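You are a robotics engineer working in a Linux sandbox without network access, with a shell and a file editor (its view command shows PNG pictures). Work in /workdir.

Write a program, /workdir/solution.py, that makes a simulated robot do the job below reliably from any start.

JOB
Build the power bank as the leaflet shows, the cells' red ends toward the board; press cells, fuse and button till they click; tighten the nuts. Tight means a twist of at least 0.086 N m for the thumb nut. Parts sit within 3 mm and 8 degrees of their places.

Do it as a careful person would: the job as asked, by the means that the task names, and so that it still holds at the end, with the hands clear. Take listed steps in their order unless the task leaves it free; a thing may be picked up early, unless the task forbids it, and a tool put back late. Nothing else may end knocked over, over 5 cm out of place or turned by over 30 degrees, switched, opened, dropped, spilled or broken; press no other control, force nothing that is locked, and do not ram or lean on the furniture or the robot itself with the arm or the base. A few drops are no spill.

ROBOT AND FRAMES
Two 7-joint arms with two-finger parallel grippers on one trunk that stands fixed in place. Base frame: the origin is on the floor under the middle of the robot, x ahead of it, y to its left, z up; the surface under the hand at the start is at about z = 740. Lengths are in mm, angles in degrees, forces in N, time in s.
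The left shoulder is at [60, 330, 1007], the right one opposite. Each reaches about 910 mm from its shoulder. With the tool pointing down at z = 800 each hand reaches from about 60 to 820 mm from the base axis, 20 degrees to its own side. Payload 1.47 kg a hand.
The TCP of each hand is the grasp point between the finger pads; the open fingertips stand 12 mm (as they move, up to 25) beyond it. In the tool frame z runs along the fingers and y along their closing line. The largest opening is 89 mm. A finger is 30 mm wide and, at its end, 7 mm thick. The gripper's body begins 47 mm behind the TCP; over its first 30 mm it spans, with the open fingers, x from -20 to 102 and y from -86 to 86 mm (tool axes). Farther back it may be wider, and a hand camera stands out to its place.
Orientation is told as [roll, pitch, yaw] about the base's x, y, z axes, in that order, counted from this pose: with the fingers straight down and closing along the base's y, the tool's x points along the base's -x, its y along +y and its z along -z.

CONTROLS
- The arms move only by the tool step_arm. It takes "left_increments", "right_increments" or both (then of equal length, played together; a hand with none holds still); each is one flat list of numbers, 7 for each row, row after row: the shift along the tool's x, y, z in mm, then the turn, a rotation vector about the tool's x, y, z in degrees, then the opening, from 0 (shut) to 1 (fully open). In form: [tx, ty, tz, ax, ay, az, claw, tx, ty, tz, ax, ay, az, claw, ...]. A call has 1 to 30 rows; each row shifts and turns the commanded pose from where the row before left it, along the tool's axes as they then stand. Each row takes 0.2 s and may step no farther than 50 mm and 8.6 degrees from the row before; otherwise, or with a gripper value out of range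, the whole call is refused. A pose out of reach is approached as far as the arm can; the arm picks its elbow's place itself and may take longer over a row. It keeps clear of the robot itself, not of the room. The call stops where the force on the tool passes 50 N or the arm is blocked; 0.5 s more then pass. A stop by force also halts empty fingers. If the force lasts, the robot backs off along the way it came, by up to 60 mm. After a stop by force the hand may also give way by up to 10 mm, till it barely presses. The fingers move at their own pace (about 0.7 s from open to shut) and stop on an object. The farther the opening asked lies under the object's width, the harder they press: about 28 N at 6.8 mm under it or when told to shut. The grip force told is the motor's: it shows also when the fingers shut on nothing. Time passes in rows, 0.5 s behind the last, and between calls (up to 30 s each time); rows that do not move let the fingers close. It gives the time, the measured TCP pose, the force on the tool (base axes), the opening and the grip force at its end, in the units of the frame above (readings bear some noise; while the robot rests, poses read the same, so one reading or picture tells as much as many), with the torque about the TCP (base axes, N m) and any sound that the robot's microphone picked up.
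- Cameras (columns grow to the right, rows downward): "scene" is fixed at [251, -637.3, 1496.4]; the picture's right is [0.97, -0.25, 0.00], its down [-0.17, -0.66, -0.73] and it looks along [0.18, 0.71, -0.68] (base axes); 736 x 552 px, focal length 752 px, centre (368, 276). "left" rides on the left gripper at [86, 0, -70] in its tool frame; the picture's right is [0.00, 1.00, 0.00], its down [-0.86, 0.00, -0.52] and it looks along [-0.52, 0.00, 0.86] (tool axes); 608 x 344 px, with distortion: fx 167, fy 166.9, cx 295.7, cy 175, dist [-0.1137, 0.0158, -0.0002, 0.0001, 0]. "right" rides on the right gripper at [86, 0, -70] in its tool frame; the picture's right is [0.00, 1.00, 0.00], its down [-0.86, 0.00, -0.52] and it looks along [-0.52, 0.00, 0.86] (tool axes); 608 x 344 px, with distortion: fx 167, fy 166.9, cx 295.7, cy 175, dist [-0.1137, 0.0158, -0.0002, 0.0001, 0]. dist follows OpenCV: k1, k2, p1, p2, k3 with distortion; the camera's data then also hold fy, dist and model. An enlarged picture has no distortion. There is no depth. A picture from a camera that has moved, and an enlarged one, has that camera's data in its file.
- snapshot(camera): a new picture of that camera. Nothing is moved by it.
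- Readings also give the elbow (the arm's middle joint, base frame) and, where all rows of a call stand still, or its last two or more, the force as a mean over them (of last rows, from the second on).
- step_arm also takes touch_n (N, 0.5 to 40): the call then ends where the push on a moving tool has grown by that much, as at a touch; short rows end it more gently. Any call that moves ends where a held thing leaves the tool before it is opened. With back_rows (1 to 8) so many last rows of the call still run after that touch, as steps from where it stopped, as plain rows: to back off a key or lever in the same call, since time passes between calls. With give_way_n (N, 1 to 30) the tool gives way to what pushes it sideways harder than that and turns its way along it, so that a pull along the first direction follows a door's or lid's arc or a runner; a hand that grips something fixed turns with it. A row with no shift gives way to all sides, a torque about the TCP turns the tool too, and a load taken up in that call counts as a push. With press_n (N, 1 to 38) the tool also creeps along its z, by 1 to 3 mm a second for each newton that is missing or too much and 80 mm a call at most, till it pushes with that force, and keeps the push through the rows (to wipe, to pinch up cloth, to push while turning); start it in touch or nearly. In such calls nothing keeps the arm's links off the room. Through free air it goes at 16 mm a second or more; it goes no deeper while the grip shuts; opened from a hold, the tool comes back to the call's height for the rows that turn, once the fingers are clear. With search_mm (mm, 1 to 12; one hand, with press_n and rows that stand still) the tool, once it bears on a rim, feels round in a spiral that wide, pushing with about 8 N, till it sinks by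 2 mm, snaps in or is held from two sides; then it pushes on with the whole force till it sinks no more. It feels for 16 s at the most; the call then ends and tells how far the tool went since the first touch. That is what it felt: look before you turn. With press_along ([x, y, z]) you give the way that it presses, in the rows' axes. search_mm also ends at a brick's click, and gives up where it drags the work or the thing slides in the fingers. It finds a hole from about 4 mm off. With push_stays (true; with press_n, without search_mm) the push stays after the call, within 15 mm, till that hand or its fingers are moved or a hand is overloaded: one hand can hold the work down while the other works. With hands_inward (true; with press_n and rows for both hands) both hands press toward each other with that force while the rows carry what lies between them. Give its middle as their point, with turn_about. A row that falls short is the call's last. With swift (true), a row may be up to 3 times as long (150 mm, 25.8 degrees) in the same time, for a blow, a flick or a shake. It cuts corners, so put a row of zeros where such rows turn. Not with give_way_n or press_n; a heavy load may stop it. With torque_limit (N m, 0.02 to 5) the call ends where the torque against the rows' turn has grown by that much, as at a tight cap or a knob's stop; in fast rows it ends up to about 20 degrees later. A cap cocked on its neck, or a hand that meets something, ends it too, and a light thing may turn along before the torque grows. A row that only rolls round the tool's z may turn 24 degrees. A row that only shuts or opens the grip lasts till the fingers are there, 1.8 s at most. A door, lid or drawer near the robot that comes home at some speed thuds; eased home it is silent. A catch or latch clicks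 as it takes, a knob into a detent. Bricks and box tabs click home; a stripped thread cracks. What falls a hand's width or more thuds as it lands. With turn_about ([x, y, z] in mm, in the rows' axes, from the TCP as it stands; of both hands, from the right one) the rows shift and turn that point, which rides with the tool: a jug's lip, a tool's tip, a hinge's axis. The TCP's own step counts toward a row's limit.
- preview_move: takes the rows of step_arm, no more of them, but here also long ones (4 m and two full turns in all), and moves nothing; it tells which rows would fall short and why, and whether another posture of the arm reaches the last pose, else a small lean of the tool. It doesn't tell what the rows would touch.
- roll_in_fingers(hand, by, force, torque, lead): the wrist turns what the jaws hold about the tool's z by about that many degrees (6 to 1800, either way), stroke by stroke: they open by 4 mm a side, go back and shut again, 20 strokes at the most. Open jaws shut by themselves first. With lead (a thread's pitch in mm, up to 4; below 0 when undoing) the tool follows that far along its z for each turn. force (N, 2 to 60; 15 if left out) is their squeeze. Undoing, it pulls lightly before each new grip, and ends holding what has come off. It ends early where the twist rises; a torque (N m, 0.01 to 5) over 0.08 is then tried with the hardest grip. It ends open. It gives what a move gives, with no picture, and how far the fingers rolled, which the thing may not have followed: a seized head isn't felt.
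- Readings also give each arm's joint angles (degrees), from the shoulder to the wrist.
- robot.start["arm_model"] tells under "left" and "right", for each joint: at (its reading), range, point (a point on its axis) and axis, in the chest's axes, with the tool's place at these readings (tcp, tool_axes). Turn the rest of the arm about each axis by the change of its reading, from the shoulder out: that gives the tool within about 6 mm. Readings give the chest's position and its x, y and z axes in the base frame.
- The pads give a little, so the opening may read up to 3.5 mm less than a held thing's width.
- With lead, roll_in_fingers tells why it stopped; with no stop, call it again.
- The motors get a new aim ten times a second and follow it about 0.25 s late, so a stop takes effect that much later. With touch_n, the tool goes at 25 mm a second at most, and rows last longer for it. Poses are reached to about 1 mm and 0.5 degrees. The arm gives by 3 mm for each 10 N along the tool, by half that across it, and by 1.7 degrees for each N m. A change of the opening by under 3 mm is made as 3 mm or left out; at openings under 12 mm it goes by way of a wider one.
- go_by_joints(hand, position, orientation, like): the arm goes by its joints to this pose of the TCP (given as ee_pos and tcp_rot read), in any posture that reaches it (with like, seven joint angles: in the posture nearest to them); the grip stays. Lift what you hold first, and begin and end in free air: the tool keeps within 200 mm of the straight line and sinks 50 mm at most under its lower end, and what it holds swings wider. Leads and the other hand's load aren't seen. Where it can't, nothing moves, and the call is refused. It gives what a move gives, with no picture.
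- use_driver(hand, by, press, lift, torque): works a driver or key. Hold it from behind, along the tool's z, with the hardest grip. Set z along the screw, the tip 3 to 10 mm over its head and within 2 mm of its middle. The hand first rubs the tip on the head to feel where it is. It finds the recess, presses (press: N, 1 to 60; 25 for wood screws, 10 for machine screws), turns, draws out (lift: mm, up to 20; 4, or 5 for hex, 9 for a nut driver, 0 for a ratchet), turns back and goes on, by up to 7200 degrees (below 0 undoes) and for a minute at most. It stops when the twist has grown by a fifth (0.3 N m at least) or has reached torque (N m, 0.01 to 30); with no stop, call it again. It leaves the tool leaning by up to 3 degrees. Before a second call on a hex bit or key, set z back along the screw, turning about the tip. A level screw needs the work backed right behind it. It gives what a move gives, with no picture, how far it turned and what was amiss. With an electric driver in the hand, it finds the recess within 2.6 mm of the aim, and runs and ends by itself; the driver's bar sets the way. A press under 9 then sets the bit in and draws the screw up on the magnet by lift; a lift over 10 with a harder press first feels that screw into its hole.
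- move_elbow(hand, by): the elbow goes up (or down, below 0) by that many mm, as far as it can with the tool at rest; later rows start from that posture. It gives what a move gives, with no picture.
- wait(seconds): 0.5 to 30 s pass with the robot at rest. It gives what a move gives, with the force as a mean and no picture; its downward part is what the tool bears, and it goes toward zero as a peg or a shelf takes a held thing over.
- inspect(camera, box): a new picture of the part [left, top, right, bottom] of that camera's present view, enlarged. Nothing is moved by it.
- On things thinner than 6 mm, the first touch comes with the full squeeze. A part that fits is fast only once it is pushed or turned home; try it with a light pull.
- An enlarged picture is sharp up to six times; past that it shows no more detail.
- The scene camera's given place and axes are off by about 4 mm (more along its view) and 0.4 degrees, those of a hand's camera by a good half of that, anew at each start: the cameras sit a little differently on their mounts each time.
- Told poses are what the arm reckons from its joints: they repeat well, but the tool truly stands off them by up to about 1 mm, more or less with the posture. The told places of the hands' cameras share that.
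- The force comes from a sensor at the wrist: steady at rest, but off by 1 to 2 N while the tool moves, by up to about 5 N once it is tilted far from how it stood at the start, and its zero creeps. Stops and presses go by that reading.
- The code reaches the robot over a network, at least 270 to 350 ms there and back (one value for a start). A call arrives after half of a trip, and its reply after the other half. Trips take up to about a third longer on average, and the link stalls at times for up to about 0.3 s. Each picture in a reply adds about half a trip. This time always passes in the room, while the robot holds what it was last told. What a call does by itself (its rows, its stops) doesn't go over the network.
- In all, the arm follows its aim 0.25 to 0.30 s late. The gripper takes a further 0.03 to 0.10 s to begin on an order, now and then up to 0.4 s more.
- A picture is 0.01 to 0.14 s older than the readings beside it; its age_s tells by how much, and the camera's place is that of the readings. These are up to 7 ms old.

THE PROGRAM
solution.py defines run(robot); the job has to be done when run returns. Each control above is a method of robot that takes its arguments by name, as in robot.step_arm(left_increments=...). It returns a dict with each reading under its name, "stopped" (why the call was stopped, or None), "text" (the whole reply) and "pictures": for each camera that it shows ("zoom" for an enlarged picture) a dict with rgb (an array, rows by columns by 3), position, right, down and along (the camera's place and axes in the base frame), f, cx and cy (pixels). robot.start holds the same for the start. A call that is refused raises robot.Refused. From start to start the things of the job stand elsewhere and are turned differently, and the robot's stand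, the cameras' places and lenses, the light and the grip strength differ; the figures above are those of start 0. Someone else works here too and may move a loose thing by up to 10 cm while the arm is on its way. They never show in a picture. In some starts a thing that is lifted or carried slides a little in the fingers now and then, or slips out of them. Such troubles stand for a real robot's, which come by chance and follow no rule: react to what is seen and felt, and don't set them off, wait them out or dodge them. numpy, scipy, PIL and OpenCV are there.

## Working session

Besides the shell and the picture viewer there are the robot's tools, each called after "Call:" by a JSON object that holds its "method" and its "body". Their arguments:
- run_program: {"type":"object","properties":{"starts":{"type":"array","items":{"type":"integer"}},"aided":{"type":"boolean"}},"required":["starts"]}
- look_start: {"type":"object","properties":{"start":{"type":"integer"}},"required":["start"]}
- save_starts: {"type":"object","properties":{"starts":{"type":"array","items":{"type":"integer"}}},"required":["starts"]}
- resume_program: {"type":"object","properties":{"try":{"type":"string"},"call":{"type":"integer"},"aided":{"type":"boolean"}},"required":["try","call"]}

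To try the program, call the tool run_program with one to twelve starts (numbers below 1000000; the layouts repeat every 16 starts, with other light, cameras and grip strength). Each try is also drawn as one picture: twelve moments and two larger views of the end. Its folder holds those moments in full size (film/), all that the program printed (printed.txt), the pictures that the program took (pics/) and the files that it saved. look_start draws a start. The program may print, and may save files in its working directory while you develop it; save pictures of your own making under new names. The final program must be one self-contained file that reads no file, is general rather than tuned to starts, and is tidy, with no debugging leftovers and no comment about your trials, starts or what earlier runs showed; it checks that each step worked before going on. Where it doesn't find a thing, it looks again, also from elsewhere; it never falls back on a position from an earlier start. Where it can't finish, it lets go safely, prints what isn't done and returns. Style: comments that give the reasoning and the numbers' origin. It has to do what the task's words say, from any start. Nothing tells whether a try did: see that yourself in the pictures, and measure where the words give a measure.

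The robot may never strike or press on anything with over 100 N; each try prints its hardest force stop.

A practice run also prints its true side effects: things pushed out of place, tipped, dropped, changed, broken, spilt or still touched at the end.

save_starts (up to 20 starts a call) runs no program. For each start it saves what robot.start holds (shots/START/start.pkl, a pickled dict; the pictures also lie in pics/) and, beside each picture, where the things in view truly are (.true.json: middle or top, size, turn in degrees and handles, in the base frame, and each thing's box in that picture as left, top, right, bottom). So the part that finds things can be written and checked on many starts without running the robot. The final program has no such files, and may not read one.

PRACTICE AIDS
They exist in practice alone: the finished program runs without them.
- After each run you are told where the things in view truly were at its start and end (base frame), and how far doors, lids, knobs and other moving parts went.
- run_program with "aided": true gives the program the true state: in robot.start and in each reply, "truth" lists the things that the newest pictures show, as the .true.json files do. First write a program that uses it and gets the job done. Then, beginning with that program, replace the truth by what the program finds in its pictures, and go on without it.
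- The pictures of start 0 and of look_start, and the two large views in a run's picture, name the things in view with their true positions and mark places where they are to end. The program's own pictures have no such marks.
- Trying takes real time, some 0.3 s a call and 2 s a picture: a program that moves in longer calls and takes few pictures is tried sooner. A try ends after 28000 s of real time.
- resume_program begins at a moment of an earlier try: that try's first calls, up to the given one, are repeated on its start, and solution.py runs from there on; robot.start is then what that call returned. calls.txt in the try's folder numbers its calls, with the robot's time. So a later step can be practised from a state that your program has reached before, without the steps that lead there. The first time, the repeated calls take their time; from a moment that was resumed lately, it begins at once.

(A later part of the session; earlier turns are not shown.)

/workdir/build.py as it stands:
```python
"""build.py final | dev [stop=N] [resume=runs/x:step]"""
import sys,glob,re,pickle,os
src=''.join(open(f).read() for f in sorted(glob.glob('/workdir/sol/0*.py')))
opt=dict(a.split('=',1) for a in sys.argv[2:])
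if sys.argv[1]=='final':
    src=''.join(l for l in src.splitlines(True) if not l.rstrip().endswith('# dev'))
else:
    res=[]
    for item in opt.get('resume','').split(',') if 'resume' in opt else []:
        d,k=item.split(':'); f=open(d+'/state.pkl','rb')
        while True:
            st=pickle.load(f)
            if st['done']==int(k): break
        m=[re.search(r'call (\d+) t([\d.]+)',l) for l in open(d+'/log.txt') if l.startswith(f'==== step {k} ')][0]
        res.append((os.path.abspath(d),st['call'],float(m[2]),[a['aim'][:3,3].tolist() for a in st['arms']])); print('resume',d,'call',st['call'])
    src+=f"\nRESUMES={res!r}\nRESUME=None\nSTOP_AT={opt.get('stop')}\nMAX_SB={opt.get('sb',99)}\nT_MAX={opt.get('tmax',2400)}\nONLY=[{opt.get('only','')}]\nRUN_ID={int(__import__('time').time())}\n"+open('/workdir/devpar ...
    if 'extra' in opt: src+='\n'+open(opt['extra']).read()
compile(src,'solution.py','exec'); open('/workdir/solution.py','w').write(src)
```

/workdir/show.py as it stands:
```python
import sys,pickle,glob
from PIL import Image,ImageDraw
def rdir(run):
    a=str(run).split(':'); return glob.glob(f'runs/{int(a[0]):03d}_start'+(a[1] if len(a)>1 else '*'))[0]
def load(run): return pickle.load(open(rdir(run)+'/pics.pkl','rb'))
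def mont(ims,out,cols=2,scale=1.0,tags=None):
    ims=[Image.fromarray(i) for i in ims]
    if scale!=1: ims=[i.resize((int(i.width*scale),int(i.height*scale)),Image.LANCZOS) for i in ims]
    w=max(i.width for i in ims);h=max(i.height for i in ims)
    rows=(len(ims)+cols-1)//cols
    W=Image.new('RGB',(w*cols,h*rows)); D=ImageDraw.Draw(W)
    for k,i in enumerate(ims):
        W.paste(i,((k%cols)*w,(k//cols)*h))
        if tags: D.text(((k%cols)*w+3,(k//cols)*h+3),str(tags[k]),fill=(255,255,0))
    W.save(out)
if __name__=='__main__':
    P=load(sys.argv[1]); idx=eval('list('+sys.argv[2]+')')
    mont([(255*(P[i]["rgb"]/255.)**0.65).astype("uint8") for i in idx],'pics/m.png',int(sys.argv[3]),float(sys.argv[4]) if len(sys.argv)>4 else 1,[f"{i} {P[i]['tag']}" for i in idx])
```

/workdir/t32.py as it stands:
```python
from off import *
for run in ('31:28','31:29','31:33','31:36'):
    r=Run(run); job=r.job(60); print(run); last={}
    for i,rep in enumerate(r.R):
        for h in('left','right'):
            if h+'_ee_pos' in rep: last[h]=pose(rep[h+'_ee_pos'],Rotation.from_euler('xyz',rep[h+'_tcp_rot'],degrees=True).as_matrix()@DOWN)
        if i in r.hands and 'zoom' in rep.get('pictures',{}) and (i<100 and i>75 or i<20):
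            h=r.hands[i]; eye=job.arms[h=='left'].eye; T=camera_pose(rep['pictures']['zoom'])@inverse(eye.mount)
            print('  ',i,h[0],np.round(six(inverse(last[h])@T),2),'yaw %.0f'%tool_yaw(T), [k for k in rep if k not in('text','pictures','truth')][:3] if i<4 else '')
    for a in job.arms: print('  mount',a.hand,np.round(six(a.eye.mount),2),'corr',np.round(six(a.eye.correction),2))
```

```bash
cd /workdir; sed -n 331,630p sol/07_job.py; cat x31.py
```

```text
        options = [(taker.strain(part @ S @ hold) + (self.seat_strain(taker, step, hold)[0] if grip.use == "seat" else 0),
                    S, hold) for S in kind.symmetries() for hold, _ in grip.holds()
                   if carry(S, grip.up) @ grip.up > 0.99 and abs(carry(S, grip.across) @ grip.across) > 0.99]
        _, S, hold = min(options, key=lambda o: o[0])
        part, views = part @ S, []
        for stand_off in (at(-35, 0, -65), at(0, 0, -20)):
            goal = part @ hold @ stand_off
            taker.follow(between(taker.aim, goal, 20) + [goal]) if views else taker.travel(goal, grip.width + 12)
            views.append(taker.eye.look(part[:3, 3] + 25 * np.vstack([np.eye(3), -np.eye(3)]))
                         .behind([(fingers(giver.opening), giver.tool @ at(z=-1))]))
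        axes = giver.tool[:3, :3]
        T, _ = search(kind.model, around(part, (3, 3, 3, 0, 0, 0), (0.75,) * 6, axes), views, 0.8)
        fit = refine(kind.model, T, views, (2, 2, 2, 0.7, 3, 0.7), part, axes)
        note("offered", six(inverse(part) @ fit.pose), fit.match, view=views[0], fits=[(kind.model, fit.pose)])  # dev
        note("offered", view=views[1], fits=[(kind.model, fit.pose)])  # dev
        if fit.match < 0.25:
            raise Setback("it was not seen in the other hand")
        goal = fit.pose @ hold
        taker.move(backed(goal, 12))
        if taker.feel(goal, 6) > 2:
            raise Setback("the second hand met something")
        self.close(taker, kind, grip, fit.pose)
        giver.grip(giver.opening + 12)
        giver.move(backed(giver.aim, 60))
        giver.park()
        return taker

    # ------------------------------------------------------------ seating a part

    def sight(self, arm, step, view):
        """The step's seat as this view shows it. The case has play in its jig, so it is measured each time."""
        seat = arm.case @ step.seat
        if step.kind is NUTS:  # the cover hides the case, but the studs stand out
            stud = pose((*seat[:2, 3], arm.case[2, 3]), arm.tool[:3, :3] @ DOWN)
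            T, _ = search(STUD, around(stud, (3, 3, 0, 0, 0, 0), (0.3,) * 6), [view], 0.4)
            fit = refine(STUD, T, [view], (3, 3, 0.1, 0.1, 0.1, 0.1), stud, windows=(0.6, 0.4, 0.3))
            seat[:2, 3] = fit.pose[:2, 3]
            model = STUD  # dev
        elif step.kind in (FUSES, CAPS):  # the board has play on its pegs
            board, view = arm.case @ BOARD_SEAT, view.behind(self.built(arm, BOARD))
            T, _ = search(BOARD, around(board, (2.5, 2.5, 0, 0, 0, 2), (0.5, 0.5, 1, 1, 1, 1)), [view], 0.6)
            fit = refine(BOARD, T, [view], (3, 3, 0.3, 0.1, 0.1, 2), board)
            seat = fit.pose @ inverse(BOARD_SEAT) @ step.seat
            model = BOARD  # dev
        else:
            fit = find_case(arm.case, view.behind(self.built(arm, CASE)))
            arm.case = fit.pose if fit.match > 0.3 else arm.case
            seat = arm.case @ step.seat
            model = CASE  # dev
        note("sight", six(fit.pose), fit.match, fit.spread[:3], view=view if model is STUD else view.behind(self.built(arm, model)), fits=[(model, fit.pose)])  # dev
        if fit.match < 0.3:
            raise Setback("its seat could not be made out")
        return seat

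    def beside_case(self, arm, goal):
        """A place level with goal but over the table, so that what slips on the way there does not fall into the case."""
        here, there = (carry(inverse(arm.case), T[:3, 3]) for T in (arm.aim, goal))
        ways = [at(*(arm.case[:3, 0] * (x - there[0]))) @ goal for x in np.copysign(65, here[0]) * np.array([1, -1])]
        return next((T for T in ways if self.strain(arm, T) < np.inf), goal)

    def look_in(self, arm, step, S):
        """One view shows both the held part and its seat. Gives the tool's pose that brings them together."""
        kind, held = step.kind, arm.held
        seat = arm.case @ step.seat @ S
        goal = arm.above(seat @ inverse(held.pose), CARRY_Z + 12 * (kind is NUTS))
        if kind is COVERS:  # it would hide the case
            goal = at(*(75 * seat[:2, 1])) @ goal
        elif not over_case(arm.case, arm.aim[:3, 3], 45):
            self.go(arm, self.beside_case(arm, goal))
        self.go(arm, goal)
        points = np.vstack([square(seat[:3, 3], 105 if kind is COVERS else 12 if kind is NUTS else 30),
                            carry(arm.tool @ held.pose, kind.model.corners)])
        view = arm.eye.look(points)
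        # Across the pads it lies where they are, and along them where it was gripped; it may have slid down.
        T, axes = view.tool @ held.pose, view.tool[:3, :3]
        slid, _ = search(kind.model, around(T, (0, 0.5, 6, 0, 0, 0), (0.5,) * 6, axes), [view], 0.6)
        fit = refine(kind.model, slid, [view], (0.6 if kind is COVERS else 0.2, 0.3, 2, 0.03, 0.1, 0.03), T, axes)
        note("in hand", six(held.pose), six(inverse(view.tool) @ fit.pose), fit.match, view=view, fits=[(kind.model, fit.pose)])  # dev
        if fit.match < 0.2:
            raise Setback("it has turned in the fingers")
        held.pose = inverse(view.tool) @ fit.pose
        return self.sight(arm, step, view.behind([(kind.model, view.tool @ held.pose)])) @ S @ inverse(held.pose)

    def put_in(self, arm, step):
        """Lowers the held part into its seat; where it catches, looks again and tries a little aside."""
        kind, arm.clicked = step.kind, False
        hold = inverse(arm.held.pose)
        S = self.seat_strain(arm, step, hold)[1]
        if kind is NUTS:  # with the wrist wound up for a long first stroke
            S = min(kind.symmetries(), key=lambda S: abs(arm.roll(arm.case @ step.seat @ S @ hold) - 120 * arm.side))
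        for aside in ((0, 0), (0, 0), (0.7, 0), (-0.7, 0), (0, 0.7), (0, -0.7), (1.4, 0), (-1.4, 0)):
            home = self.look_in(arm, step, S) @ at(*aside)
            end = raised(home, max(-2.0, arm.case[2, 3] + step.lowest_tip + fingertip(arm.opening) - home[2, 3]))
            arm.follow(between(arm.aim, raised(home, arm.left(home) - 4), 20))
            arm.feel(end, kind.slack + 10)
            note("lowered", arm.left(home), (inverse(home) @ arm.tool)[:3, 3])  # dev
            if kind is NUTS and arm.left(home) > kind.slack:  # it stands on the stud's tip
                arm.press(6, search_mm=2)
            if min(arm.left(home), arm.left(end)) > (1.0 if step.lowest_tip else kind.slack):
                continue
            if kind is FUSES and not self.start_fuse(arm):
                continue
            # The fuse and the cap would topple if they were let go before they are in.
            if kind not in (FUSES, CAPS) or self.click(arm, step) or (kind is FUSES and -5 < arm.left(home) < 2.5):
                return home @ arm.held.pose
        raise Setback("it would not go into its seat")

    @staticmethod
    def start_fuse(arm):
        """Tips the board with the blades, leans with it, and feels whether they enter the slot."""
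        arm.press(4)
        tips = arm.aim @ arm.held.pose @ at(z=FUSE.corners[:, 2].min())
        lean = np.append([0, 0, 0], BOARD_TIP * (arm.case @ BOARD_HINGE)[:3, 1])
        arm.press(4, [nudged(tips, lean * t) @ inverse(tips) @ arm.aim for t in np.linspace(0.2, 1, 5)])
        start = arm.tool
        for search in ({}, {"search_mm": 2.5}):
            arm.press(14, **search)
            note("fuse sank", -arm.left(start), (inverse(start) @ arm.tool)[:3, 3])  # dev
            if arm.clicked or arm.left(start) < -1.5:  # on the holder's top it sinks by 0.7 mm, in the slot by 2.5
                return True
        arm.move(backed(arm.aim, 12))  # a harder push would squeeze it out of the fingers
        return False

    def click(self, arm, step):
        """Pushes harder and harder till the part clicks, then eases off. Tells whether it did."""
        for force in step.kind.forces:
            if not arm.clicked:
                arm.press(force)
        arm.press(2)
        if arm.clicked:
            self.fast.add(step)
        return arm.clicked

    def over_seat(self, arm, point):
        """The tool at this point, closing across the case, whichever way round is nearer."""
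        return min((tool_at(*point, bearing(arm.case[:3, 0]) + yaw) for yaw in (-90, 90)),
                   key=lambda T: arm.strain(T) + abs(wrap(tool_yaw(T) - tool_yaw(arm.aim))) / 90)

    def push(self, arm, step, T):
        """Pushes a part that lies in its seat home with the shut fingertips; if it won't go, a little further along."""
        height = carry(T, step.kind.model.corners)[:, 2].max() + fingertip(0)
        top = self.over_seat(arm, (*(T[:2, 3] - step.inset * arm.case[:2, 0]), height))
        arm.follow(between(arm.aim, raised(arm.aim, max(1.0, 35 - arm.left(top))), 14))
        arm.grip(0)
        for along in (0, 6, -6):
            arm.move(raised(top @ at(x=along), 12 if along else arm.left(top) - 2))
            if arm.feel(raised(top @ at(x=along), -4), 11) > step.kind.slack + 4:
                break
            if self.click(arm, step):
                return
        raise Setback("it did not click")

    def tighten(self, arm, step):
        """A margin over the 0.086 N m asked. The thread is M4, 0.7 mm a turn, so six turns take the nut home."""
        if arm.held:  # till its thread has caught, it falls off as soon as it is let go
            arm.press(4, [arm.aim @ at(yaw=angle) for angle in range(8, 241, 8)])
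            arm.grip(arm.opening + 8)
            arm.move(arm.aim @ at(yaw=-120))  # back to the middle of the wrist's range
        for _ in range(2):
            reply = self.robot.roll_in_fingers(hand=arm.hand, by=1500, lead=0.7, torque=0.12)
            arm.read(reply)
            arm.aim, arm.asked = arm.tool, arm.opening
            if reply["stopped"]:
                if "torque asked" in reply["stopped"]:
                    return self.fast.add(step)
                break
        raise Setback("it did not come tight")

    def check(self, arm, step):
        """Looks whether the part sits where it belongs."""
        kind, seat = step.kind, arm.case @ step.seat
        arm.asked = OPEN if kind is COVERS else arm.asked
        arm.rise()
        arm.travel(arm.above(tool_at(*seat[:3, 3], tool_yaw(arm.aim)), CARRY_Z + 15), OPEN)
        view = arm.eye.look(square(seat[:3, 3], 105 if kind is COVERS else 35))
        if kind not in (COVERS, NUTS):
            seat = self.sight(arm, step, view.behind([(kind.model, seat)]))
        view = view.behind(self.built(arm))
        T, _ = search(kind.model, around(seat, (2, 2, 0, 0, 0, 2), (0.5, 0.5, 1, 1, 1, 1)), [view], 0.6)
        fit = refine(kind.model, T, [view], (2, 2, 0.3, 0.5, 0.5, 2), seat)
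        note("check", six(inverse(seat) @ fit.pose), fit.match, colour_share(kind, fit.pose, [view]), view=view, fits=[(kind.model, fit.pose)])  # dev
        if fit.match < 0.25 or span(fit.pose[:3, 3], seat[:3, 3]) > (3.5 if kind is NUTS else 2.5):
            raise Setback("it does not sit right")

    # ------------------------------------------------------------ going through the leaflet

    def seat_under(self, arm, kind, T):
        """The open step, if any, in whose seat a part at T lies: it may have been left there or fallen into it."""
        for step in STEPS:
            if step.kind.model is kind.model and step not in self.done:
                highest = kind.slack if kind.forces or kind is NUTS else 2
                for off in (inverse(arm.case @ step.seat @ S) @ T for S in kind.symmetries()):
                    if (span(off[:3, 3], (0, 0)) < 3 and -3 < off[2, 3] < highest
                            and np.linalg.norm(rotation_vector(off[:3, :3])) < 7 + 180 / 24 * (kind.axis is not None)):
                        return step
        return None

    def finish_in_place(self, arm, step, T):
        """Makes a part fast that was found in its seat."""
        if step not in self.fast and (step.kind.forces or step.kind is NUTS):
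            tool = self.over_seat(arm, T[:3, 3])
            arm.travel(arm.above(tool), 25)
            arm.clicked = False
            if step.kind is NUTS:
                arm.feel(raised(tool, fingertip(25) - 2.5), 5)
                self.tighten(arm, step)
            else:
                self.push(arm, step, T)

    def advance(self, step):
        """One round of work: the step's part is fitted, or else laid where a better grip on it can be had."""
        kind = step.kind
        arm, T, views = self.locate(step)
        self.hints = [T[:3, 3]]
        own = self.seat_under(arm, kind, T)
        if own:
            note("found in seat", STEPS.index(own))  # dev
            self.finish_in_place(arm, own, T)
            return self.done.append(own)
        grasp = self.aim_at(step, arm, T, views)
        self.take(kind, grasp)
        arm, use = grasp.arm, grasp.grip.use
        if use == "turn":
            arm, use = self.hand_over(arm, step, grasp.grip.then), grasp.grip.then.use
        if use == "shift":
            return self.set_down(arm, step)
        T = self.put_in(arm, step)
        self.hints = [T[:3, 3]]
        if kind is NUTS:
            self.tighten(arm, step)
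        else:
            arm.grip(max(arm.opening + (10 if kind is COVERS else 5.5), 12.5))
        if kind is CELLS:  # the fingers are too thick to reach down beside it
            self.push(arm, step, T)
        if kind.forces and step not in self.fast:
            raise Setback("it did not click")
        self.check(arm, step)
        self.done.append(step)

    def let_go(self, step):
        """After a setback: hands apart and up, and what they still hold laid down."""
        for arm in self.arms:
            if arm.held and arm.opening < 1:
                arm.held = None
            if arm.aim[2, 2] > -0.8 and not arm.held:
                arm.move(backed(arm.aim, 50))
            arm.rise()
        for arm in self.arms:
            if arm.held:
                self.set_down(arm, step)

    def do(self, step):
        self.hints, self.failed, setback = [], [], False
        for _ in range(10):
            try:
                if setback:
                    self.let_go(step)
                    setback = False
                self.advance(step)
                if step in self.done:
                    return
            except Setback as trouble:
                print(f"{step.kind.name}: {trouble}")
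                note("SETBACK", trouble); dev_setback()  # dev
                setback = True
                if isinstance(trouble, Dropped):
                    self.hints = [trouble.place]
        raise Stuck(f"the {step.kind.name} could not be fitted")

    def open_steps(self):
        return [step for step in STEPS if step not in self.done]

    def build(self):
        self.find_kit()
        while self.open_steps():
            checkpoint(self)  # dev
            self.do(self.open_steps()[0])

    def withdraw(self):
        for step in self.open_steps()[:1]:
            self.let_go(step)
        for arm in sorted(self.arms, key=lambda a: a.aim[2, 3]):
            arm.park()


def run(robot):
    robot = Recorder(robot)  # dev
    job = Job(robot)
    restore(job)  # dev
    for work in (job.build, job.withdraw):
        try:
            work()
        except (Stuck, Setback, robot.Refused) as trouble:
            print(f"Stopped: {trouble}.")
    missing = ", ".join(step.kind.name for step in job.open_steps())
    print(f"Not done: {missing}." if missing else "The power bank is built.")
_TAB=[[382.3, 81.7, 1082.8, 425.2, -259.5, 1033.9], [554.3, 350.8, 1023.5, 430.4, -168.9, 1001.2], [395.6, 348.4, 1091.1, 459.8, -51.5, 1036.4], [370.0, 128.4, 1086.7, 423.7, -186.2, 1039.5], [415.7, 334.9, 1028.5, 460.4, -46.1, 1014.5], [411.1, 211.2, 1073.7, 436.2, -152.6, 1033.7], [449.5, 106.9, 1006.7, 384.6, -258.1, 1096.5], [430.7, 169.4, 1018.1, 426.6, -179.5, 1009.0], [404.6, 349.0, 1063.5, 453.4, -93.6, 1022.0], [419.2, 195.4, 1041.8, 442.4, -137.8, 1004.1], [441.5, 139.9, 1016.6, 435.3, -156.7, 1054.1], [401.7, 229.1, 1072.7, 375.2, -111.7, 1077.5]]
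def _truth(arm, tag):
    v = arm.eye.look(square(carry(arm.case @ BOARD_SEAT, (0, 0, 10)), 35))
    note('pic ' + tag, view=v)
    for t in _D.last.get('truth', []):
        if any(k in str(t.get('name')) for k in ('fuse', 'board')): _say('  TRUTH', tag, {k: v for k, v in t.items() if k not in ('box', 'size', 'handles')})
_OFFS=[(-1.8,0),(1.5,0),(0,1.3),(0,-1.3),(-1.2,-1.2),(0,0),(1,1),(0,0),(0,0),(0,0),(0,0),(0,0)]
_look_in = Job.look_in
def _li(self, arm, step, S):
    T = _look_in(self, arm, step, S)
    if step.kind is FUSES and not hasattr(_D, 'V'):
        _D.V = int(np.abs(np.array(_TAB) - [*arm.robot.start['left_ee_pos'], *arm.robot.start['right_ee_pos']]).sum(1).argmin()); _say('VARIANT', _D.V, _OFFS[_D.V])
        return at(*_OFFS[_D.V]) @ T
    return T
Job.look_in = _li
_sf = Job.start_fuse
def _sf2(arm):
    _truth(arm, 'touch'); r = _sf(arm); _truth(arm, f'started {r}'); return r
Job.start_fuse = staticmethod(_sf2)
```

```bash
cd /workdir; python3 build.py final; cp solution.py sol_final_031.py; wc solution.py; python3 t32.py | head -120; cat off.py
```

```text
 1847 12579 95818 solution.py
31:28
   3 r [ 0.35 -0.78  0.08 -0.05  0.12  0.02] yaw -90 ['stopped', '2.08 times; it has an f, cx and cy of its own']
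   4 r [ 0.35 -0.77  0.09 -0.05  0.13  0.02] yaw -90 
   5 r [ 0.35 -0.77  0.09 -0.05  0.13  0.02] yaw -90 
   6 r [ 0.35 -0.77  0.09 -0.05  0.13  0.02] yaw -90 
   7 l [-0.43 -0.75  0.28  0.08  0.06  0.05] yaw 90 
   8 l [-0.43 -0.75  0.29  0.08  0.06  0.05] yaw 90 
   9 l [-0.43 -0.75  0.29  0.08  0.06  0.05] yaw 90 
   10 l [-0.53 -0.75  0.28  0.08  0.05  0.05] yaw 90 
   13 r [-0.58 -0.08  0.16 -0.05  0.01  0.14] yaw -16 
   15 r [ 0.32 -1.1   0.34 -0.09  0.06  0.03] yaw -96 
   17 r [-0.53 -1.7   0.21 -0.02  0.1  -0.04] yaw -176 
   19 r [-1.39 -0.69  0.21  0.06  0.08 -0.04] yaw 104 
   82 r [-0.39 -1.06  0.89 -0.11  0.09  0.07] yaw -90 
   84 r [-0.2  -0.89  0.67 -0.1   0.12  0.03] yaw -90 
   95 r [-0.58 -1.38  0.17 -0.03  0.08 -0.02] yaw 180 
   98 r [-0.68 -1.49  0.19  0.07  0.16  0.02] yaw 180 
  mount right [ 86.2    0.78 -70.2  -24.46 -24.45  87.52] corr [-0.21 -2.69  0.52  0.02  0.13  0.11]
  mount left [ 85.5    0.6  -70.9  -24.5  -24.41  87.58] corr [ 0.1  -0.51  2.04 -0.03  0.03  0.01]
31:29
   3 r [-0.37 -1.1  -0.37  0.14 -0.08 -0.04] yaw -90 ['stopped', '2.09 times; it has an f, cx and cy of its own']
   4 r [-0.37 -1.1  -0.37  0.14 -0.08 -0.04] yaw -90 
   5 r [-0.37 -1.1  -0.36  0.14 -0.07 -0.04] yaw -90 
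   6 r [-0.37 -1.09 -0.36  0.14 -0.07 -0.04] yaw -90 
   7 l [-0.46 -0.42 -0.34 -0.01 -0.19  0.06] yaw 90 
   8 l [-0.46 -0.42 -0.34 -0.01 -0.19  0.06] yaw 90 
   9 l [-0.46 -0.42 -0.33 -0.01 -0.19  0.06] yaw 90 
   10 l [-0.46 -0.42 -0.33 -0.01 -0.19  0.06] yaw 90 
   13 r [ 0.05 -0.65 -0.15  0.11  0.07 -0.01] yaw -30 
   15 r [-0.21 -1.58 -0.32  0.23 -0.01 -0.1 ] yaw -110 
   17 r [-1.08 -0.85 -0.63  0.15 -0.15 -0.12] yaw 170 
   19 r [-1.39  0.07 -0.23  0.01 -0.15 -0.09] yaw 90 
   77 r [-1.36 -0.9  -0.35  0.19 -0.2  -0.07] yaw -180 
   83 r [-1.77 -0.97 -0.25  0.11 -0.19 -0.07] yaw -180 
   85 r [-1.46 -0.94  0.07  0.15 -0.19 -0.01] yaw -165 
   87 r [-1.43 -1.76 -0.62  0.18 -0.17 -0.13] yaw -165 
   89 r [-1.65 -1.24 -0.19  0.1  -0.16 -0.1 ] yaw 150 
   94 r [-1.03 -1.3   0.15  0.13 -0.23  0.03] yaw -165 
   96 r [-1.43 -1.57 -0.4   0.17 -0.2  -0.13] yaw -165 
   98 r [-1.71 -0.36 -0.14  0.08 -0.16 -0.07] yaw 135 
  mount right [ 86.28   0.52 -69.95 -24.42 -24.26  87.63] corr [-0.87 -0.14 -1.32 -0.21  0.04  0.05]
  mount left [ 85.78   0.6  -70.55 -24.35 -24.29  87.57] corr [-0.99  0.64 -0.58 -0.19  0.1   0.09]
31:33
   3 r [-0.98 -0.4   0.3  -0.02  0.23 -0.01] yaw -90 ['stopped', '2.08 times; it has an f, cx and cy of its own']
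   4 r [-0.98 -0.5   0.3  -0.02  0.23 -0.01] yaw -90 
   5 r [-0.97 -0.41  0.31 -0.02  0.24 -0.  ] yaw -90 
   6 r [-0.97 -0.51  0.31 -0.02  0.24 -0.  ] yaw -90 
   7 l [-0.37 -0.18  0.18  0.17  0.09  0.08] yaw 90 
   8 l [-0.37 -0.18  0.18  0.17  0.09  0.08] yaw 90 
   9 l [-0.47 -0.18  0.18  0.17  0.09  0.08] yaw 90 
   10 l [-0.37 -0.18  0.18  0.17  0.09  0.08] yaw 90 
   15 r [-0.41 -0.79 -0.01 -0.13  0.02  0.09] yaw -35 
   17 r [-0.92 -0.88  0.6   0.01  0.24 -0.15] yaw -115 
   19 r [-1.39  0.28  0.71  0.12  0.21 -0.08] yaw 165 
   77 r [-1.21 -0.25 -0.34 -0.06  0.19 -0.04] yaw -89 
   79 r [-1.13 -0.42  0.03 -0.07  0.25 -0.09] yaw -89 
   90 r [-1.53 -0.41  0.89  0.15  0.26 -0.05] yaw -180 
   93 r [-1.31  0.21  0.76  0.17  0.3   0.02] yaw -180 
   98 r [-1.32  0.25  0.72  0.08  0.27 -0.04] yaw -179 
  mount right [ 86.52  -0.12 -70.25 -24.56 -24.47  87.57] corr [-0.61 -1.85 -2.44 -0.04  0.31  0.23]
  mount left [ 85.82   0.22 -70.95 -24.52 -24.5   87.59] corr [-3.22  0.28 -0.43 -0.13  0.04  0.1 ]
31:36
   3 r [ 0.05  0.56 -0.05  0.15  0.04  0.  ] yaw -90 ['stopped', '2.06 times; it has an f, cx and cy of its own']
   4 r [ 0.04  0.56 -0.05  0.15  0.03  0.01] yaw -90 
   5 r [ 0.05  0.56 -0.04  0.15  0.04  0.01] yaw -90 
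   6 r [ 0.05  0.56 -0.05  0.15  0.04  0.01] yaw -90 
   7 l [ 0.56  0.61 -0.03  0.09 -0.15  0.1 ] yaw 90 
   8 l [ 0.56  0.61 -0.03  0.09 -0.15  0.1 ] yaw 90 
   9 l [ 0.56  0.61 -0.03  0.09 -0.15  0.1 ] yaw 90 
   10 l [ 0.56  0.6  -0.03  0.09 -0.15  0.11] yaw 90 
   13 r [-0.21 -0.06 -0.14  0.    0.07  0.07] yaw -21 
   15 r [ 0.18  0.53 -0.19  0.07  0.04 -0.04] yaw -101 
   17 r [ 0.74  0.31 -0.09  0.17 -0.06 -0.15] yaw 179 
   19 r [ 0.48 -0.33 -0.44 -0.01 -0.16 -0.1 ] yaw 99 
   85 l [ 0.41  0.56  0.18  0.15 -0.15 -0.  ] yaw 180 
   88 l [ 0.08  1.08 -0.08  0.1  -0.16  0.08] yaw -180 
   93 l [ 0.15  0.68  0.11  0.16 -0.09  0.04] yaw -176 
  mount right [ 85.3   -0.15 -70.1  -24.41 -24.34  87.62] corr [ 0.97 -0.12 -4.45  0.03  0.03 -0.01]
  mount left [ 85.38  -0.4  -70.95 -24.38 -24.28  87.56] corr [-1.65  0.83  2.65  0.14 -0.19 -0.07]
"""Offline access to a recorded dev run with the present sol/ code."""
import os; os.environ['OPENBLAS_NUM_THREADS']='1'
import glob,pickle,json,re,sys,time,types
exec(compile(''.join(open(f).read() for f in sorted(glob.glob('/workdir/sol/0*.py'))),'sol','exec'))
from show import rdir,mont
np.set_printoptions(precision=2,suppress=True,linewidth=200)
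cv2.setNumThreads(1)
VERBOSE=[False]
def six(T): return np.concatenate([T[:3,3],rotation_vector(T[:3,:3])])
def note(*a,**k):
    if VERBOSE[0]: print('  @',*a)
def _all(path):
    f=open(path,'rb'); out=[]
    while True:
        try: out.append(pickle.load(f))
        except EOFError: return out
class Run:
    def __init__(s,run):
        s.d=rdir(run); s.R=_all(s.d+'/replies.pkl'); s.states=_all(s.d+'/state.pkl')
        s.log=open(s.d+'/log.txt').read().split('\n')
        s.looks=[(int(m[1]),m[2]) for m in (re.match(r'#(\d+) look (\w+)',l) for l in s.log) if m]
        s.files=dict(zip([n for n,_ in s.looks],sorted(glob.glob(s.d+'/pics/*_zoom.png'),key=lambda f:int(os.path.basename(f).split('_')[0]))[-len(s.looks):]))
        s.hands=dict(s.looks)
        start=dict(s.R[0]); start['pictures']={h:s.states[0]['arms'][i]['lens'] for i,h in enumerate(('right','left'))}
        s.robot=types.SimpleNamespace(start=start)
    def job(s,call):
        st=[x for x in s.states if x['call']<=call][-1] if call>=s.states[0]['call'] else s.states[0]
        job=Job(s.robot)
        for a,d in zip(job.arms,st['arms']):
            for k in ('aim','asked','case','table_z','parked'): setattr(a,k,d[k])
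            a.eye.mount,a.eye.correction,a.eye.table_colour=d['mount'],d['correction'],d['table_colour']
        job.done=STEPS[:st['done']]; job.leaflet_x=st['leaflet_x']; job.surveys=st['surveys']
        views=[]
        for png,f,c,told,tool,hand in [x['views'] for x in s.states if x['views'] and x['call']<=st['call']][-1]:
            p=dict(rgb=cv2.imdecode(png,1),f=f,cx=c[0]+.5,cy=c[1]+.5,position=told[:3,3],right=told[:3,0],down=told[:3,1],along=told[:3,2])
            views.append(View(p,job.arms[hand=='left'].eye,tool,OPEN))
        job.bench=Bench(views)
        return job
    def view(s,job,n):
        f=s.files[n]; p=json.load(open(f[:-3]+'json')); p['rgb']=cv2.imread(f)[...,::-1].copy()
        hand=s.hands[n]; eye=job.arms[hand=='left'].eye
        w=[r[hand+'_gripper_width'] for r in s.R[:n+1-(s.states[0]['call'] if s.R[0]['time']>1 else 0)] if hand+'_gripper_width' in r][-1]
        return View(p,eye,camera_pose(p)@inverse(eye.mount),w)
def draw(view,fits=(),text=''):
    im=(255*(view.rgb/255.)**.65).astype(np.uint8)
    for m,T in fits:
        o=Outline(m,T,view)
        if len(o.points):
            g,w=o.weighed_gaps(0.4)
            for uv,ww in zip(np.round(o.uv).astype(int),w):
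                if 0<=uv[1]<im.shape[0] and 0<=uv[0]<im.shape[1]: im[uv[1],uv[0]]=(0,255,0) if ww>.4 else (255,0,255)
    cv2.putText(im,text,(3,14),0,.5,(255,255,0))
    return im
```

```bash
cd /workdir; cat devpart.py; ls runs | tail -14; d=$(ls -d runs/031*28*); head -c 2500 $d/calls.txt; sed -n 60,130p $d/log.txt | cut -c1-220
```

```text
# ================================================================ DEV ONLY
import pickle as _pk, os as _os, time as _time, types as _ty
_D = _ty.SimpleNamespace(log=None, n=0, k=0, t=0, calls=[], cpu=_time.process_time())
np.set_printoptions(precision=2, suppress=True, linewidth=200)
def six(T): return np.concatenate([T[:3, 3], rotation_vector(T[:3, :3])])
def _say(*a):
    if _D.log is None: _D.log = open('log.txt', 'w')
    print(*[round(float(x), 2) if isinstance(x, (float, np.floating)) else x for x in a], file=_D.log, flush=True)
def note(*a, view=None, fits=(), relief=None):
    tag = ''
    if relief is not None and relief[1].cost > 1.5:
        R, g = relief; _D.k += 1; tag = f'[d{_D.k:03d}]'
        a_ = (255 * (sample(R.plan.views[0].rgb, R.plan.pixels[0]) / 255.) ** .65).astype(np.uint8)
        b_ = cv2.applyColorMap(np.clip((R.heights - R.plan.z) * 6, 0, 255).astype(np.uint8), cv2.COLORMAP_VIRIDIS)[..., ::-1].copy()
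        for p in carry(g.tool, finger_soles(g.grip.width, g.opening, 0)):
            r, c = np.round(p[:2] - R.plan.low).astype(int)
            if 0 <= r < len(b_) and 0 <= c < len(b_):
                if R.heights[r, c] > max(p[2], R.plan.z + 1): b_[r, c] = (255, 0, 0)
                elif p[2] < R.plan.z + 25 and p[2] < g.tool[2, 3] - 18: b_[r, c] = (255, 255, 255)
        im = cv2.resize(np.hstack([a_[::-1, ::-1], b_[::-1, ::-1]]), (608, 304), interpolation=cv2.INTER_NEAREST)
        cv2.putText(im, f'{_D.k} {a[0]} #{_D.n}', (3, 14), 0, .5, (255, 255, 0)); cv2.imwrite(f'd{_D.k:03d}.jpg', im[..., ::-1])
    if view is not None:
        _D.k += 1; tag = f'[d{_D.k:03d}]'
        im = (255 * (view.rgb / 255.) ** .65).astype(np.uint8)
        for m, T in fits:
            o = Outline(m, T, view)
            if len(o.points):
                g, w = o.weighed_gaps(0.4)
                for uv, ww in zip(np.round(o.uv).astype(int), w):
                    if 0 <= uv[1] < im.shape[0] and 0 <= uv[0] < im.shape[1]: im[uv[1], uv[0]] = (0, 255, 0) if ww > .4 else (255, 0, 255)
        cv2.putText(im, f'{_D.k} {a[0]} #{_D.n}', (3, 14), 0, .5, (255, 255, 0))
        cv2.imwrite(f'd{_D.k:03d}.jpg', im[..., ::-1], [cv2.IMWRITE_JPEG_QUALITY, 93, cv2.IMWRITE_JPEG_SAMPLING_FACTOR, cv2.IMWRITE_JPEG_SAMPLING_FACTOR_444])
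    _say('  @', *a, tag)
class Recorder:
    def __init__(s, robot):
        s._r, s.start, s.Refused = robot, robot.start, robot.Refused
        global RESUME
        if robot.start['time'] > 1:
            RESUME = min(RESUMES, key=lambda r: np.abs(np.array(r[3]) - [robot.start['right_ee_pos'], robot.start['left_ee_pos']]).sum() + abs(r[2] - robot.start['time']) / 10)
            _prepare(); _D.t = robot.start['time']
        _D.n = RESUME[1] if RESUME else 0
        s._f = open('replies.pkl', 'wb'); s._dump(robot.start)
    def _dump(s, r):
        r = dict(r); r['pictures'] = {k: {a: (b if a != 'rgb' else b.shape) for a, b in p.items()} for k, p in r.get('pictures', {}).items()}
        _pk.dump(r, s._f); s._f.flush()
    def __getattr__(s, name):
        def call(**kw):
            r = getattr(s._r, name)(**kw); _D.n += 1; s._dump(r); _D.t = r.get('time', _D.t); _D.last = r
            if _D.t > T_MAX and not getattr(_D, 'over', 0): _D.over = 1; raise Stuck('dev: time')
            if name == 'inspect': _say(f'#{_D.n} look {kw["camera"]}'); return r
            h = kw.get('hand') or ('left' if 'left_increments' in kw else 'right')
            extra = [l for l in r['text'].split('\n') if not l.startswith(('left_', 'right_', 'time', 'chest', 'stops so'))]
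            extra = ' | '.join(extra).replace("the force on the tool changed by as much as was asked; the commanded pose now lies on the row's line, as far along as the tool got", 'TOUCH')
            opts = {k: v for k, v in kw.items() if not k.endswith('increments') and k != 'hand'}
            j = r[h + '_joint angles']
            _say(f'#{_D.n} t{_D.t} {h[0]} {name if name != "step_arm" else len(kw[h + "_increments"]) // 7}', opts or '', r[h + '_ee_pos'], r[h + '_tcp_rot'], 'F', r[h + '_force'], 'w', r[h + '_gripper_width'], f'J3 {j[2]:.0f} J7 {j[6]:.0f}', extra[:400])
            return r
        return call
def checkpoint(job):
    _say(f'==== step {len(job.done)} {STEPS[len(job.done)].kind.name} call {_D.n} t{_D.t} cpu {_time.process_time() - _D.cpu:.0f}')
    st = dict(done=len(job.done), surveys=job.surveys, leaflet_x=job.leaflet_x, call=_D.n, leads=job.bench.leads, arms=[
        dict(aim=a.aim, asked=a.asked, case=a.case, table_z=a.table_z, parked=a.parked, mount=a.eye.mount, correction=a.eye.correction,
             table_colour=a.eye.table_colour, lens=a.eye.lens if not job.done else None) for a in job.arms],
        views=[(cv2.imencode('.png', v.rgb.astype(np.uint8))[1], v.f, v.centre, v.told, v.tool, v.eye.arm.hand) for v in job.bench.views] if getattr(_D, 'bench', None) is not job.bench else None)
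    if not hasattr(_D, 'bench'):
        for d, a in zip(st['arms'], job.arms): d['lens'] = a.eye.lens
    _D.bench = job.bench
    with open('state.pkl', 'ab') as f: _pk.dump(st, f)
    if len(job.done) == STOP_AT: raise Stuck('dev stop')
_states = []
def _prepare():
    with open(RESUME[0] + '/state.pkl', 'rb') as _f:
        while not _states or _states[-1]['call'] < RESUME[1]: _states.append(_pk.load(_f))
    def _init(s, arm):
        i = int(arm.hand == 'left'); d = _states[-1]['arms'][i]
        s.arm, s.lens, s.mount, s.correction, s.table_colour = arm, _states[0]['arms'][i]['lens'], d['mount'], d['correction'], d['table_colour']
    Eye.__init__ = _init
def restore(job):
    if not RESUME: return
    st = _states[-1]
    for a, d in zip(job.arms, st['arms']):
        for k in ('aim', 'asked', 'case', 'table_z', 'parked'): setattr(a, k, d[k])
    job.done, job.surveys, job.leaflet_x = STEPS[:st['done']], st['surveys'], st['leaflet_x']
    views = []
    for png, f, c, told, tool, hand in [s['views'] for s in _states if s['views']][-1]:
        p = dict(rgb=cv2.imdecode(png, 1), f=f, cx=c[0] + .5, cy=c[1] + .5, position=told[:3, 3], right=told[:3, 0], down=told[:3, 1], along=told[:3, 2])
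        views.append(View(p, job.arms[hand == 'left'].eye, tool, OPEN))
    job.bench = Bench(views); job.bench.leads = st['leads']; job.find_kit = lambda: None
def dev_setback():
    _D.sb = getattr(_D, 'sb', 0) + 1
    if _D.sb > MAX_SB: raise Stuck('dev: too many setbacks')
if ONLY: STEPS[:] = [STEPS[i] for i in ONLY]
def _variant(n):
    for k in range(100):
        try: _os.mkdir(f'/tmp/variant_{RUN_ID}_{k}'); return k % n
        except FileExistsError: pass
030_start39
030_start42
031_start27
031_start28
031_start29
031_start31
031_start32
031_start33
031_start34
031_start36
031_start37
031_start38
031_start39
031_start42
1 3.5 s step_arm
2 7.0 s step_arm
3 7.5 s inspect
4 8.0 s inspect
5 8.6 s inspect
6 9.2 s inspect
7 10.0 s inspect
8 10.6 s inspect
9 11.3 s inspect
10 11.9 s inspect
11 18.0 s step_arm
12 21.1 s step_arm
13 21.5 s inspect
14 25.1 s step_arm
15 25.5 s inspect
16 29.1 s step_arm
17 29.4 s inspect
18 33.0 s step_arm
19 33.3 s inspect
20 41.8 s step_arm
21 45.1 s step_arm
22 46.2 s step_arm
23 54.3 s step_arm
24 58.7 s step_arm
25 59.1 s inspect
26 62.7 s step_arm
27 63.1 s inspect
28 66.7 s step_arm
29 67.1 s inspect
30 70.6 s step_arm
31 71.0 s inspect
32 82.5 s step_arm
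33 86.1 s go_by_joints
34 89.6 s step_arm
35 93.0 s step_arm
36 94.2 s step_arm
37 104.3 s step_arm
38 104.9 s inspect
39 106.8 s step_arm
40 107.2 s inspect
41 112.9 s step_arm
42 113.3 s inspect
43 116.3 s step_arm
44 119.8 s step_arm
45 121.1 s step_arm
46 123.0 s step_arm
47 125.1 s step_arm
48 126.6 s step_arm
49 127.1 s inspect
50 128.8 s step_arm
51 133.2 s step_arm
52 134.6 s step_arm
53 136.0 s step_arm
54 138.0 s step_arm
55 138.4 s inspect
56 142.5 s step_arm
57 142.9 s inspect
58 144.9 s step_arm
59 145.2 s inspect
60 149.0 s step_arm
61 149.4 s inspect
62 151.8 s step_arm
63 155.8 s step_arm
64 157.2 s step_arm
65 158.7 s step_arm
66 162.1 s step_arm
67 167.0 s step_arm
68 168.4 s step_arm
69 170.2 s step_arm
70 172.1 s step_arm
71 172.4 s inspect
72 174.4 s step_arm
73 174.8 s inspect
74 177.6 s step_arm
75 178.1 s inspect
76 180.1 s step_arm
77 184.1 s step_arm
78 185.4 s step_arm
79 187.2 s step_arm
80 192.5 s step_arm
81 198.1 s step_arm
82 198.4 s inspect
83 200.4 s step_arm
84 200.8 s inspect
85 202.5 s step_arm
86 204.9 s step_arm
87 206.2 s step_arm
88 207.6 s step_arm
89 208.9 s step_arm
90 212.7 s step_arm
91 217.3 s step_arm
92 220.0 s go_by_joints
93 223.1 s step_arm
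94 224.7 s step_arm
95 225.1 s inspect
96 226.7 s step_arm
97 230.8 s step_arm
98 231.4 s inspect
99 233.0 s step_arm
100 235.0 s step_arm
101 236.3 s step_arm
102 253.3 s step_arm
103 253.8 s inspect
104 255.3 s step_arm
105 256.8 s step_arm
106 258.2 s step_arm
107 259.7 s step_arm
108 261.5 s step_arm
109 262.9 s step_arm
110 265.2 s step_arm
111 265.6 s inspect
112 267.5 s step_arm
113 268.0 s inspect
114 275.5 s step_arm
115 275.9 s inspect
116 278.0 s step_arm
117 280.9 s step_arm
118 282.3 s step_arm
119 283.6 s step_arm
120 290.6 s step_arm
121 293.8 s step_arm
122 299.4 s step_arm
123 299.8 s inspect
124 301.7 s step_arm
125 302.1 s inspect
126 303.9 s step_arm
127 306.0 s step_arm
128 307.4 s #49 look left
  @ in hand [  4.44   0.    31.19 127.12 127.12   0.34] [  3.95   0.75  30.45 127.17 127.13   0.3 ] 0.77 [d004]
  @ sight [408.04   5.41 739.7    0.03  -0.03   0.12] 0.68 [0.03 0.02 0.05] [d005]
#50 t128.8 l 1  [404.6, -68.1, 827.6] [0.2, 0.2, -179.8] F [0.4, 0.1, -0.2] w 16.0 J3 20 J7 57 left joints allow a turn about the tool's z of: [260.0, -130.0]
#51 t133.2 l 17 {'touch_n': 3} [403.7, -68.6, 785.9] [-0.3, 0.7, -179.8] F [0.5, 0.0, 0.5] w 16.0 J3 18 J7 59 left joints allow a turn about the tool's z of: [260.0, -160.0] | stopped in row 17 (left hand): TOUCH
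  @ lowered 0.51 [-0.38  0.23 -0.51] 
#52 t134.6 l 1  [403.8, -68.6, 786.5] [-0.3, 0.7, -179.7] F [-0.1, -0.8, 1.5] w 20.9 J3 18 J7 59 left joints allow a turn about the tool's z of: [260.0, -160.0]
#53 t136.0 l 2  [403.9, -68.0, 824.1] [-0.3, 0.7, -179.8] F [0.3, 0.0, -0.1] w 21.3 J3 19 J7 57 left joints allow a turn about the tool's z of: [260.0, -130.0]
#54 t138.0 l 2  [408.6, -68.9, 839.2] [0.3, -0.4, -179.9] F [0.3, -0.1, 0.0] w 88.9 J3 20 J7 55 left joints allow a turn about the tool's z of: [260.0, -130.0]
#55 look left
  @ sight [408.13   6.09 739.56   0.03  -0.06   0.18] 0.73 [0.03 0.01 0.05] [d006]
  @ check [-0.31  0.4   0.06  0.17  0.03  0.22] 0.73 0.29 [d007]
==== step 1 fuse call 55 t138.0 cpu 30
#56 t142.5 l 9  [406.8, -149.8, 854.7] [0.1, -0.1, 119.7] F [0.3, 0.1, 0.0] w 88.9 J3 29 J7 5 left joints allow a turn about the tool's z of: [200.0, -190.0]
#57 look left
#58 t144.9 l 4  [449.9, -223.8, 854.2] [0.1, -0.2, 119.7] F [0.2, 0.1, 0.0] w 88.9 J3 26 J7 4 left joints allow a turn about the tool's z of: [190.0, -190.0]
#59 look left
  @ spot fuse [ 449.14 -224.76  742.96   56.93  -85.73  -85.73] 0.48 [d008]
  @ spot fuse [ 449.14 -224.76  742.96   56.93  -85.73  -85.73] 0.48 [d009]
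  @ plan left shift 5.1 28.0 [ 436.24 -219.33  766.4 ] 157.17 [d010]
#60 t149.0 l 6  [436.7, -219.5, 825.0] [-0.1, 0.1, 157.1] F [0.4, 0.0, 0.0] w 27.7 J3 19 J7 41 left joints allow a turn about the tool's z of: [230.0, -150.0]
#61 look left
  @ measure [ 449.13 -225.01  743.14   57.01  -85.53  -85.64] [ 449.13 -225.03  743.14   56.98  -85.55  -85.68] 0.78 0.66 [d011]
  @ plan left shift 5.1 28.0 [ 436.25 -219.65  766.61] 157.32 [d012]
#62 t151.8 l 1  [435.6, -219.5, 821.3] [-0.1, 0.1, 157.6] F [0.4, 0.0, 0.0] w 27.7 J3 19 J7 41 left joints allow a turn about the tool's z of: [230.0, -150.0]
#63 t155.8 l 15 {'touch_n': 3} [436.0, -219.4, 766.7] [-0.1, 0.0, 157.6] F [0.4, 0.0, 0.1] w 27.7 J3 18 J7 42 left joints allow a turn about the tool's z of: [230.0, -160.0]
#64 t157.2 l 1  [436.0, -219.4, 766.9] [-0.1, 0.1, 157.6] F [0.3, -0.1, 0.2] w 18.6 J3 18 J7 42 left joints allow a turn about the tool's z of: [230.0, -160.0]
#65 t158.7 l 3  [436.2, -219.6, 826.9] [-0.1, 0.0, 157.6] F [0.3, 0.1, 0.2] w 18.6 J3 18 J7 41 left joints allow a turn about the tool's z of: [230.0, -150.0]
  @ set down [530.   170.   742.5   57.17 -85.46 -85.46] 
#66 t162.1 l 12  [518.3, 175.6, 825.4] [0.0, -0.1, 157.5] F [0.3, 0.0, 0.0] w 18.6 J3 16 J7 0 left joints allow a turn about the tool's z of: [210.0, -180.0]
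#67 t167.0 l 21 {'touch_n': 3} [518.2, 175.0, 766.7] [-0.1, 0.3, 157.5] F [0.4, -0.1, 0.6] w 18.6 J3 14 J7 3 left joints allow a turn about the tool's z of: [210.0, -220.0] | stopped in row 20 (left hand): TOUCH
#68 t168.4 l 1  [517.0, 174.8, 767.1] [-0.1, 0.3, 157.5] F [0.4, -0.3, 0.2] w 27.4 J3 14 J7 3 left joints allow a turn about the tool's z of: [210.0, -220.0]
#69 t170.2 l 3  [517.7, 175.1, 825.0] [-0.1, 0.4, 157.5] F [0.4, -0.2, 0.2] w 27.4 J3 16 J7 1 left joints allow a turn about the tool's z of: [210.0, -180.0]
#70 t172.1 l 4  [446.7, 193.4, 854.9] [0.3, -0.2, 165.0] F [0.4, -0.1, 0.2] w 88.9 J3 17 J7 4 left joints allow a turn about the tool's z of: [170.0, -170.0]
#71 look left
#72 t174.4 l 4  [530.6, 170.7, 854.5] [0.2, 0.0, 164.9] F [0.4, -0.2, 0.1] w 88.9 J3 16 J7 7 left joints allow a turn about the tool's z of: [220.0, -170.0]
#73 look left
  @ spot fuse [531.54 170.13 742.64  57.02 -85.6  -85.62] 0.75 [d013]
  @ spot fuse [531.54 170.13 742.64  57.02 -85.6  -85.62] 0.75 [d014]
  @ plan left turn 0.05 28.0 [546.32 163.96 766.08] 157.34 
#74 t177.6 l 3  [545.9, 163.9, 824.3] [0.2, 0.0, 157.3] F [0.4, -0.1, 0.1] w 27.7 J3 16 J7 1 left joints allow a turn about the tool's z of: [210.0, -220.0]
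#75 look left
  @ measure [531.49 169.96 742.5   57.06 -85.41 -85.55] [531.52 169.92 742.51  57.03 -85.43 -85.58] 0.74 0.67 [d015]
  @ plan left turn 0.05 28.0 [546.34 163.78 765.92] 157.46 
#76 t180.1 l 1  [546.9, 163.5, 820.5] [-0.2, -0.2, 157.4] F [0.5, -0.1, 0.1] w 27.7 J3 16 J7 2 left joints allow a turn about the tool's z of: [210.0, -220.0]
#77 t184.1 l 15 {'touch_n': 3} [546.5, 163.4, 765.9] [-0.2, -0.2, 157.3] F [0.3, -0.2, 0.1] w 27.7 J3 14 J7 4 left joints allow a turn about the tool's z of: [210.0, -220.0]
#78 t185.4 l 1  [546.5, 163.4, 766.0] [-0.2, -0.2, 157.3] F [0.5, -0.2, 0.3] w 18.6 J3 14 J7 4 left joints allow a turn about the tool's z of: [210.0, -220.0]
#79 t187.2 l 4  [546.2, 163.4, 825.7] [-0.2, -0.2, 157.3] F [0.3, 0.1, 0.1] w 18.6 J3 16 J7 2 left joints allow a turn about the tool's z of: [210.0, -220.0]
#80 t192.5 l 21  [483.4, 28.3, 865.8] [-0.4, -45.0, -89.8] F [1.7, -0.7, 0.9] w 18.6 J3 19 J7 60 left joints allow a turn about the tool's z of: [320.0, -110.0]
#81 t198.1 r 23  [482.5, -95.4, 893.5] [0.2, 45.0, -89.8] F [-0.2, 0.0, 0.1] w 30.8 J3 -90 J7 -40 right joints allow a turn about the tool's z of: [290.0, -140.0]
#82 look right
#83 t200.4 r 4  [482.6, -39.7, 885.8] [-0.5, 45.0, -90.4] F [0.3, 0.0, 0.1] w 30.8 J3 -93 J7 -33 right joints allow a turn about the tool's z of: [280.0, -150.0]
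#84 look right
  @ offered [ 0.92 -0.01 -0.92  0.11 -0.23  0.1 ] 0.89 [d016]
  @ offered [d017]
#85 t202.5 r 1  [484.2, -33.7, 879.2] [-0.4, 45.5, -90.4] F [0.2, 0.3, 0.4] w 30.8 J3 -95 J7 -33 right joints allow a turn about the tool's z of: [290.0, -150.0]
#86 t204.9 r 7 {'touch_n': 3} [484.2, -25.1, 870.0] [0.3, 45.0, -89.9] F [0.2, 0.0, 0.1] w 30.8 J3 -96 J7 -32 right joints allow a turn about the tool's z of: [290.0, -150.0]
#87 t206.2 r 1  [484.2, -25.2, 870.2] [0.3, 45.0, -89.9] F [0.5, 0.2, 0.2] w 18.6 J3 -96 J7 -32 right joints allow a turn about the tool's z of: [290.0, -150.0]
#88 t207.6 l 1  [483.7, 28.3, 865.9] [-0.3, -45.0, -89.9] F [1.8, -0.5, 0.7] w 31.2 J3 19 J7 60 left joints allow a turn about the tool's z of: [320.0, -110.0]
#89 t208.9 l 2  [483.6, 70.9, 907.1] [0.0, -44.9, -89.9] F [1.6, -0.9, 0.8] w 31.2 J3 16 J7 63 left joints allow a turn about the tool's z of: [230.0, -110.0]
#90 t212.7 l 14  [299.2, 500.8, 998.2] [0.1, -0.3, -145.0] F [0.6, -0.3, 0.2] w 31.2 J3 -12 J7 7 left joints allow a turn about the tool's z of: [260.0, -260.0]
#91 t217.3 r 18  [459.9, -330.4, 979.2] [-0.1, -0.1, 179.8] F [0.4, 0.4, 0.0] w 18.6 J3 -64 J7 31 right joints allow a turn about the tool's z of: [170.0, -230.0]
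#92 t220.0 r go_by_joints {'position': [459.95, -330.2, 979.6], 'orientation': [0, 0, 180], 'like': [0, 0, 0, 115, 0, 65, 0]} [460.3, -330.1, 979.3] [-0.1, 0.0, -179.9] F [0.4, 0.1, 0.2] w 18.6 J3 -0 J7 -0 
#93 t223.1 r 11  [472.3, -70.4, 837.7] [0.0, 0.0, -179.9] F [0.8, 0.0, 0.3] w 18.6 J3 16 J7 36 right joints allow a turn about the tool's z of: [140.0, -250.0]
#94 t224.7 r 3  [414.7, -69.6, 837.4] [-0.1, -0.3, 179.5] F [0.6, -0.1, 0.3] w 18.6 J3 19 J7 39 right joints allow a turn about the tool's z of: [140.0, -250.0]
#95 look right
  @ in hand [  11.16   -0.     25.6  -127.18 -127.18    0.22] [  11.16    0.64   24.52 -127.19 -127.19    0.19] 0.89 [d018]
  @ sight [409.05 -68.05 754.86  -0.04  -0.18 -89.83] 0.76 [0.08 0.02 0.12] [d019]
VARIANT 9 (0, 0)
#96 t226.7 r 1  [414.9, -68.5, 833.0] [0.5, -0.4, -179.9] F [0.6, 0.3, 0.2] w 18.6 J3 19 J7 39 right joints allow a turn about the tool's z of: [140.0, -220.0]
#97 t230.8 r 20 {'touch_n': 3} [415.3, -67.8, 799.9] [0.0, 0.1, -180.0] F [0.5, 0.3, 0.8] w 18.6 J3 18 J7 41 right joints allow a turn about the tool's z of: [140.0, -250.0] | stopped in row 16 (right hand): TOUCH
```

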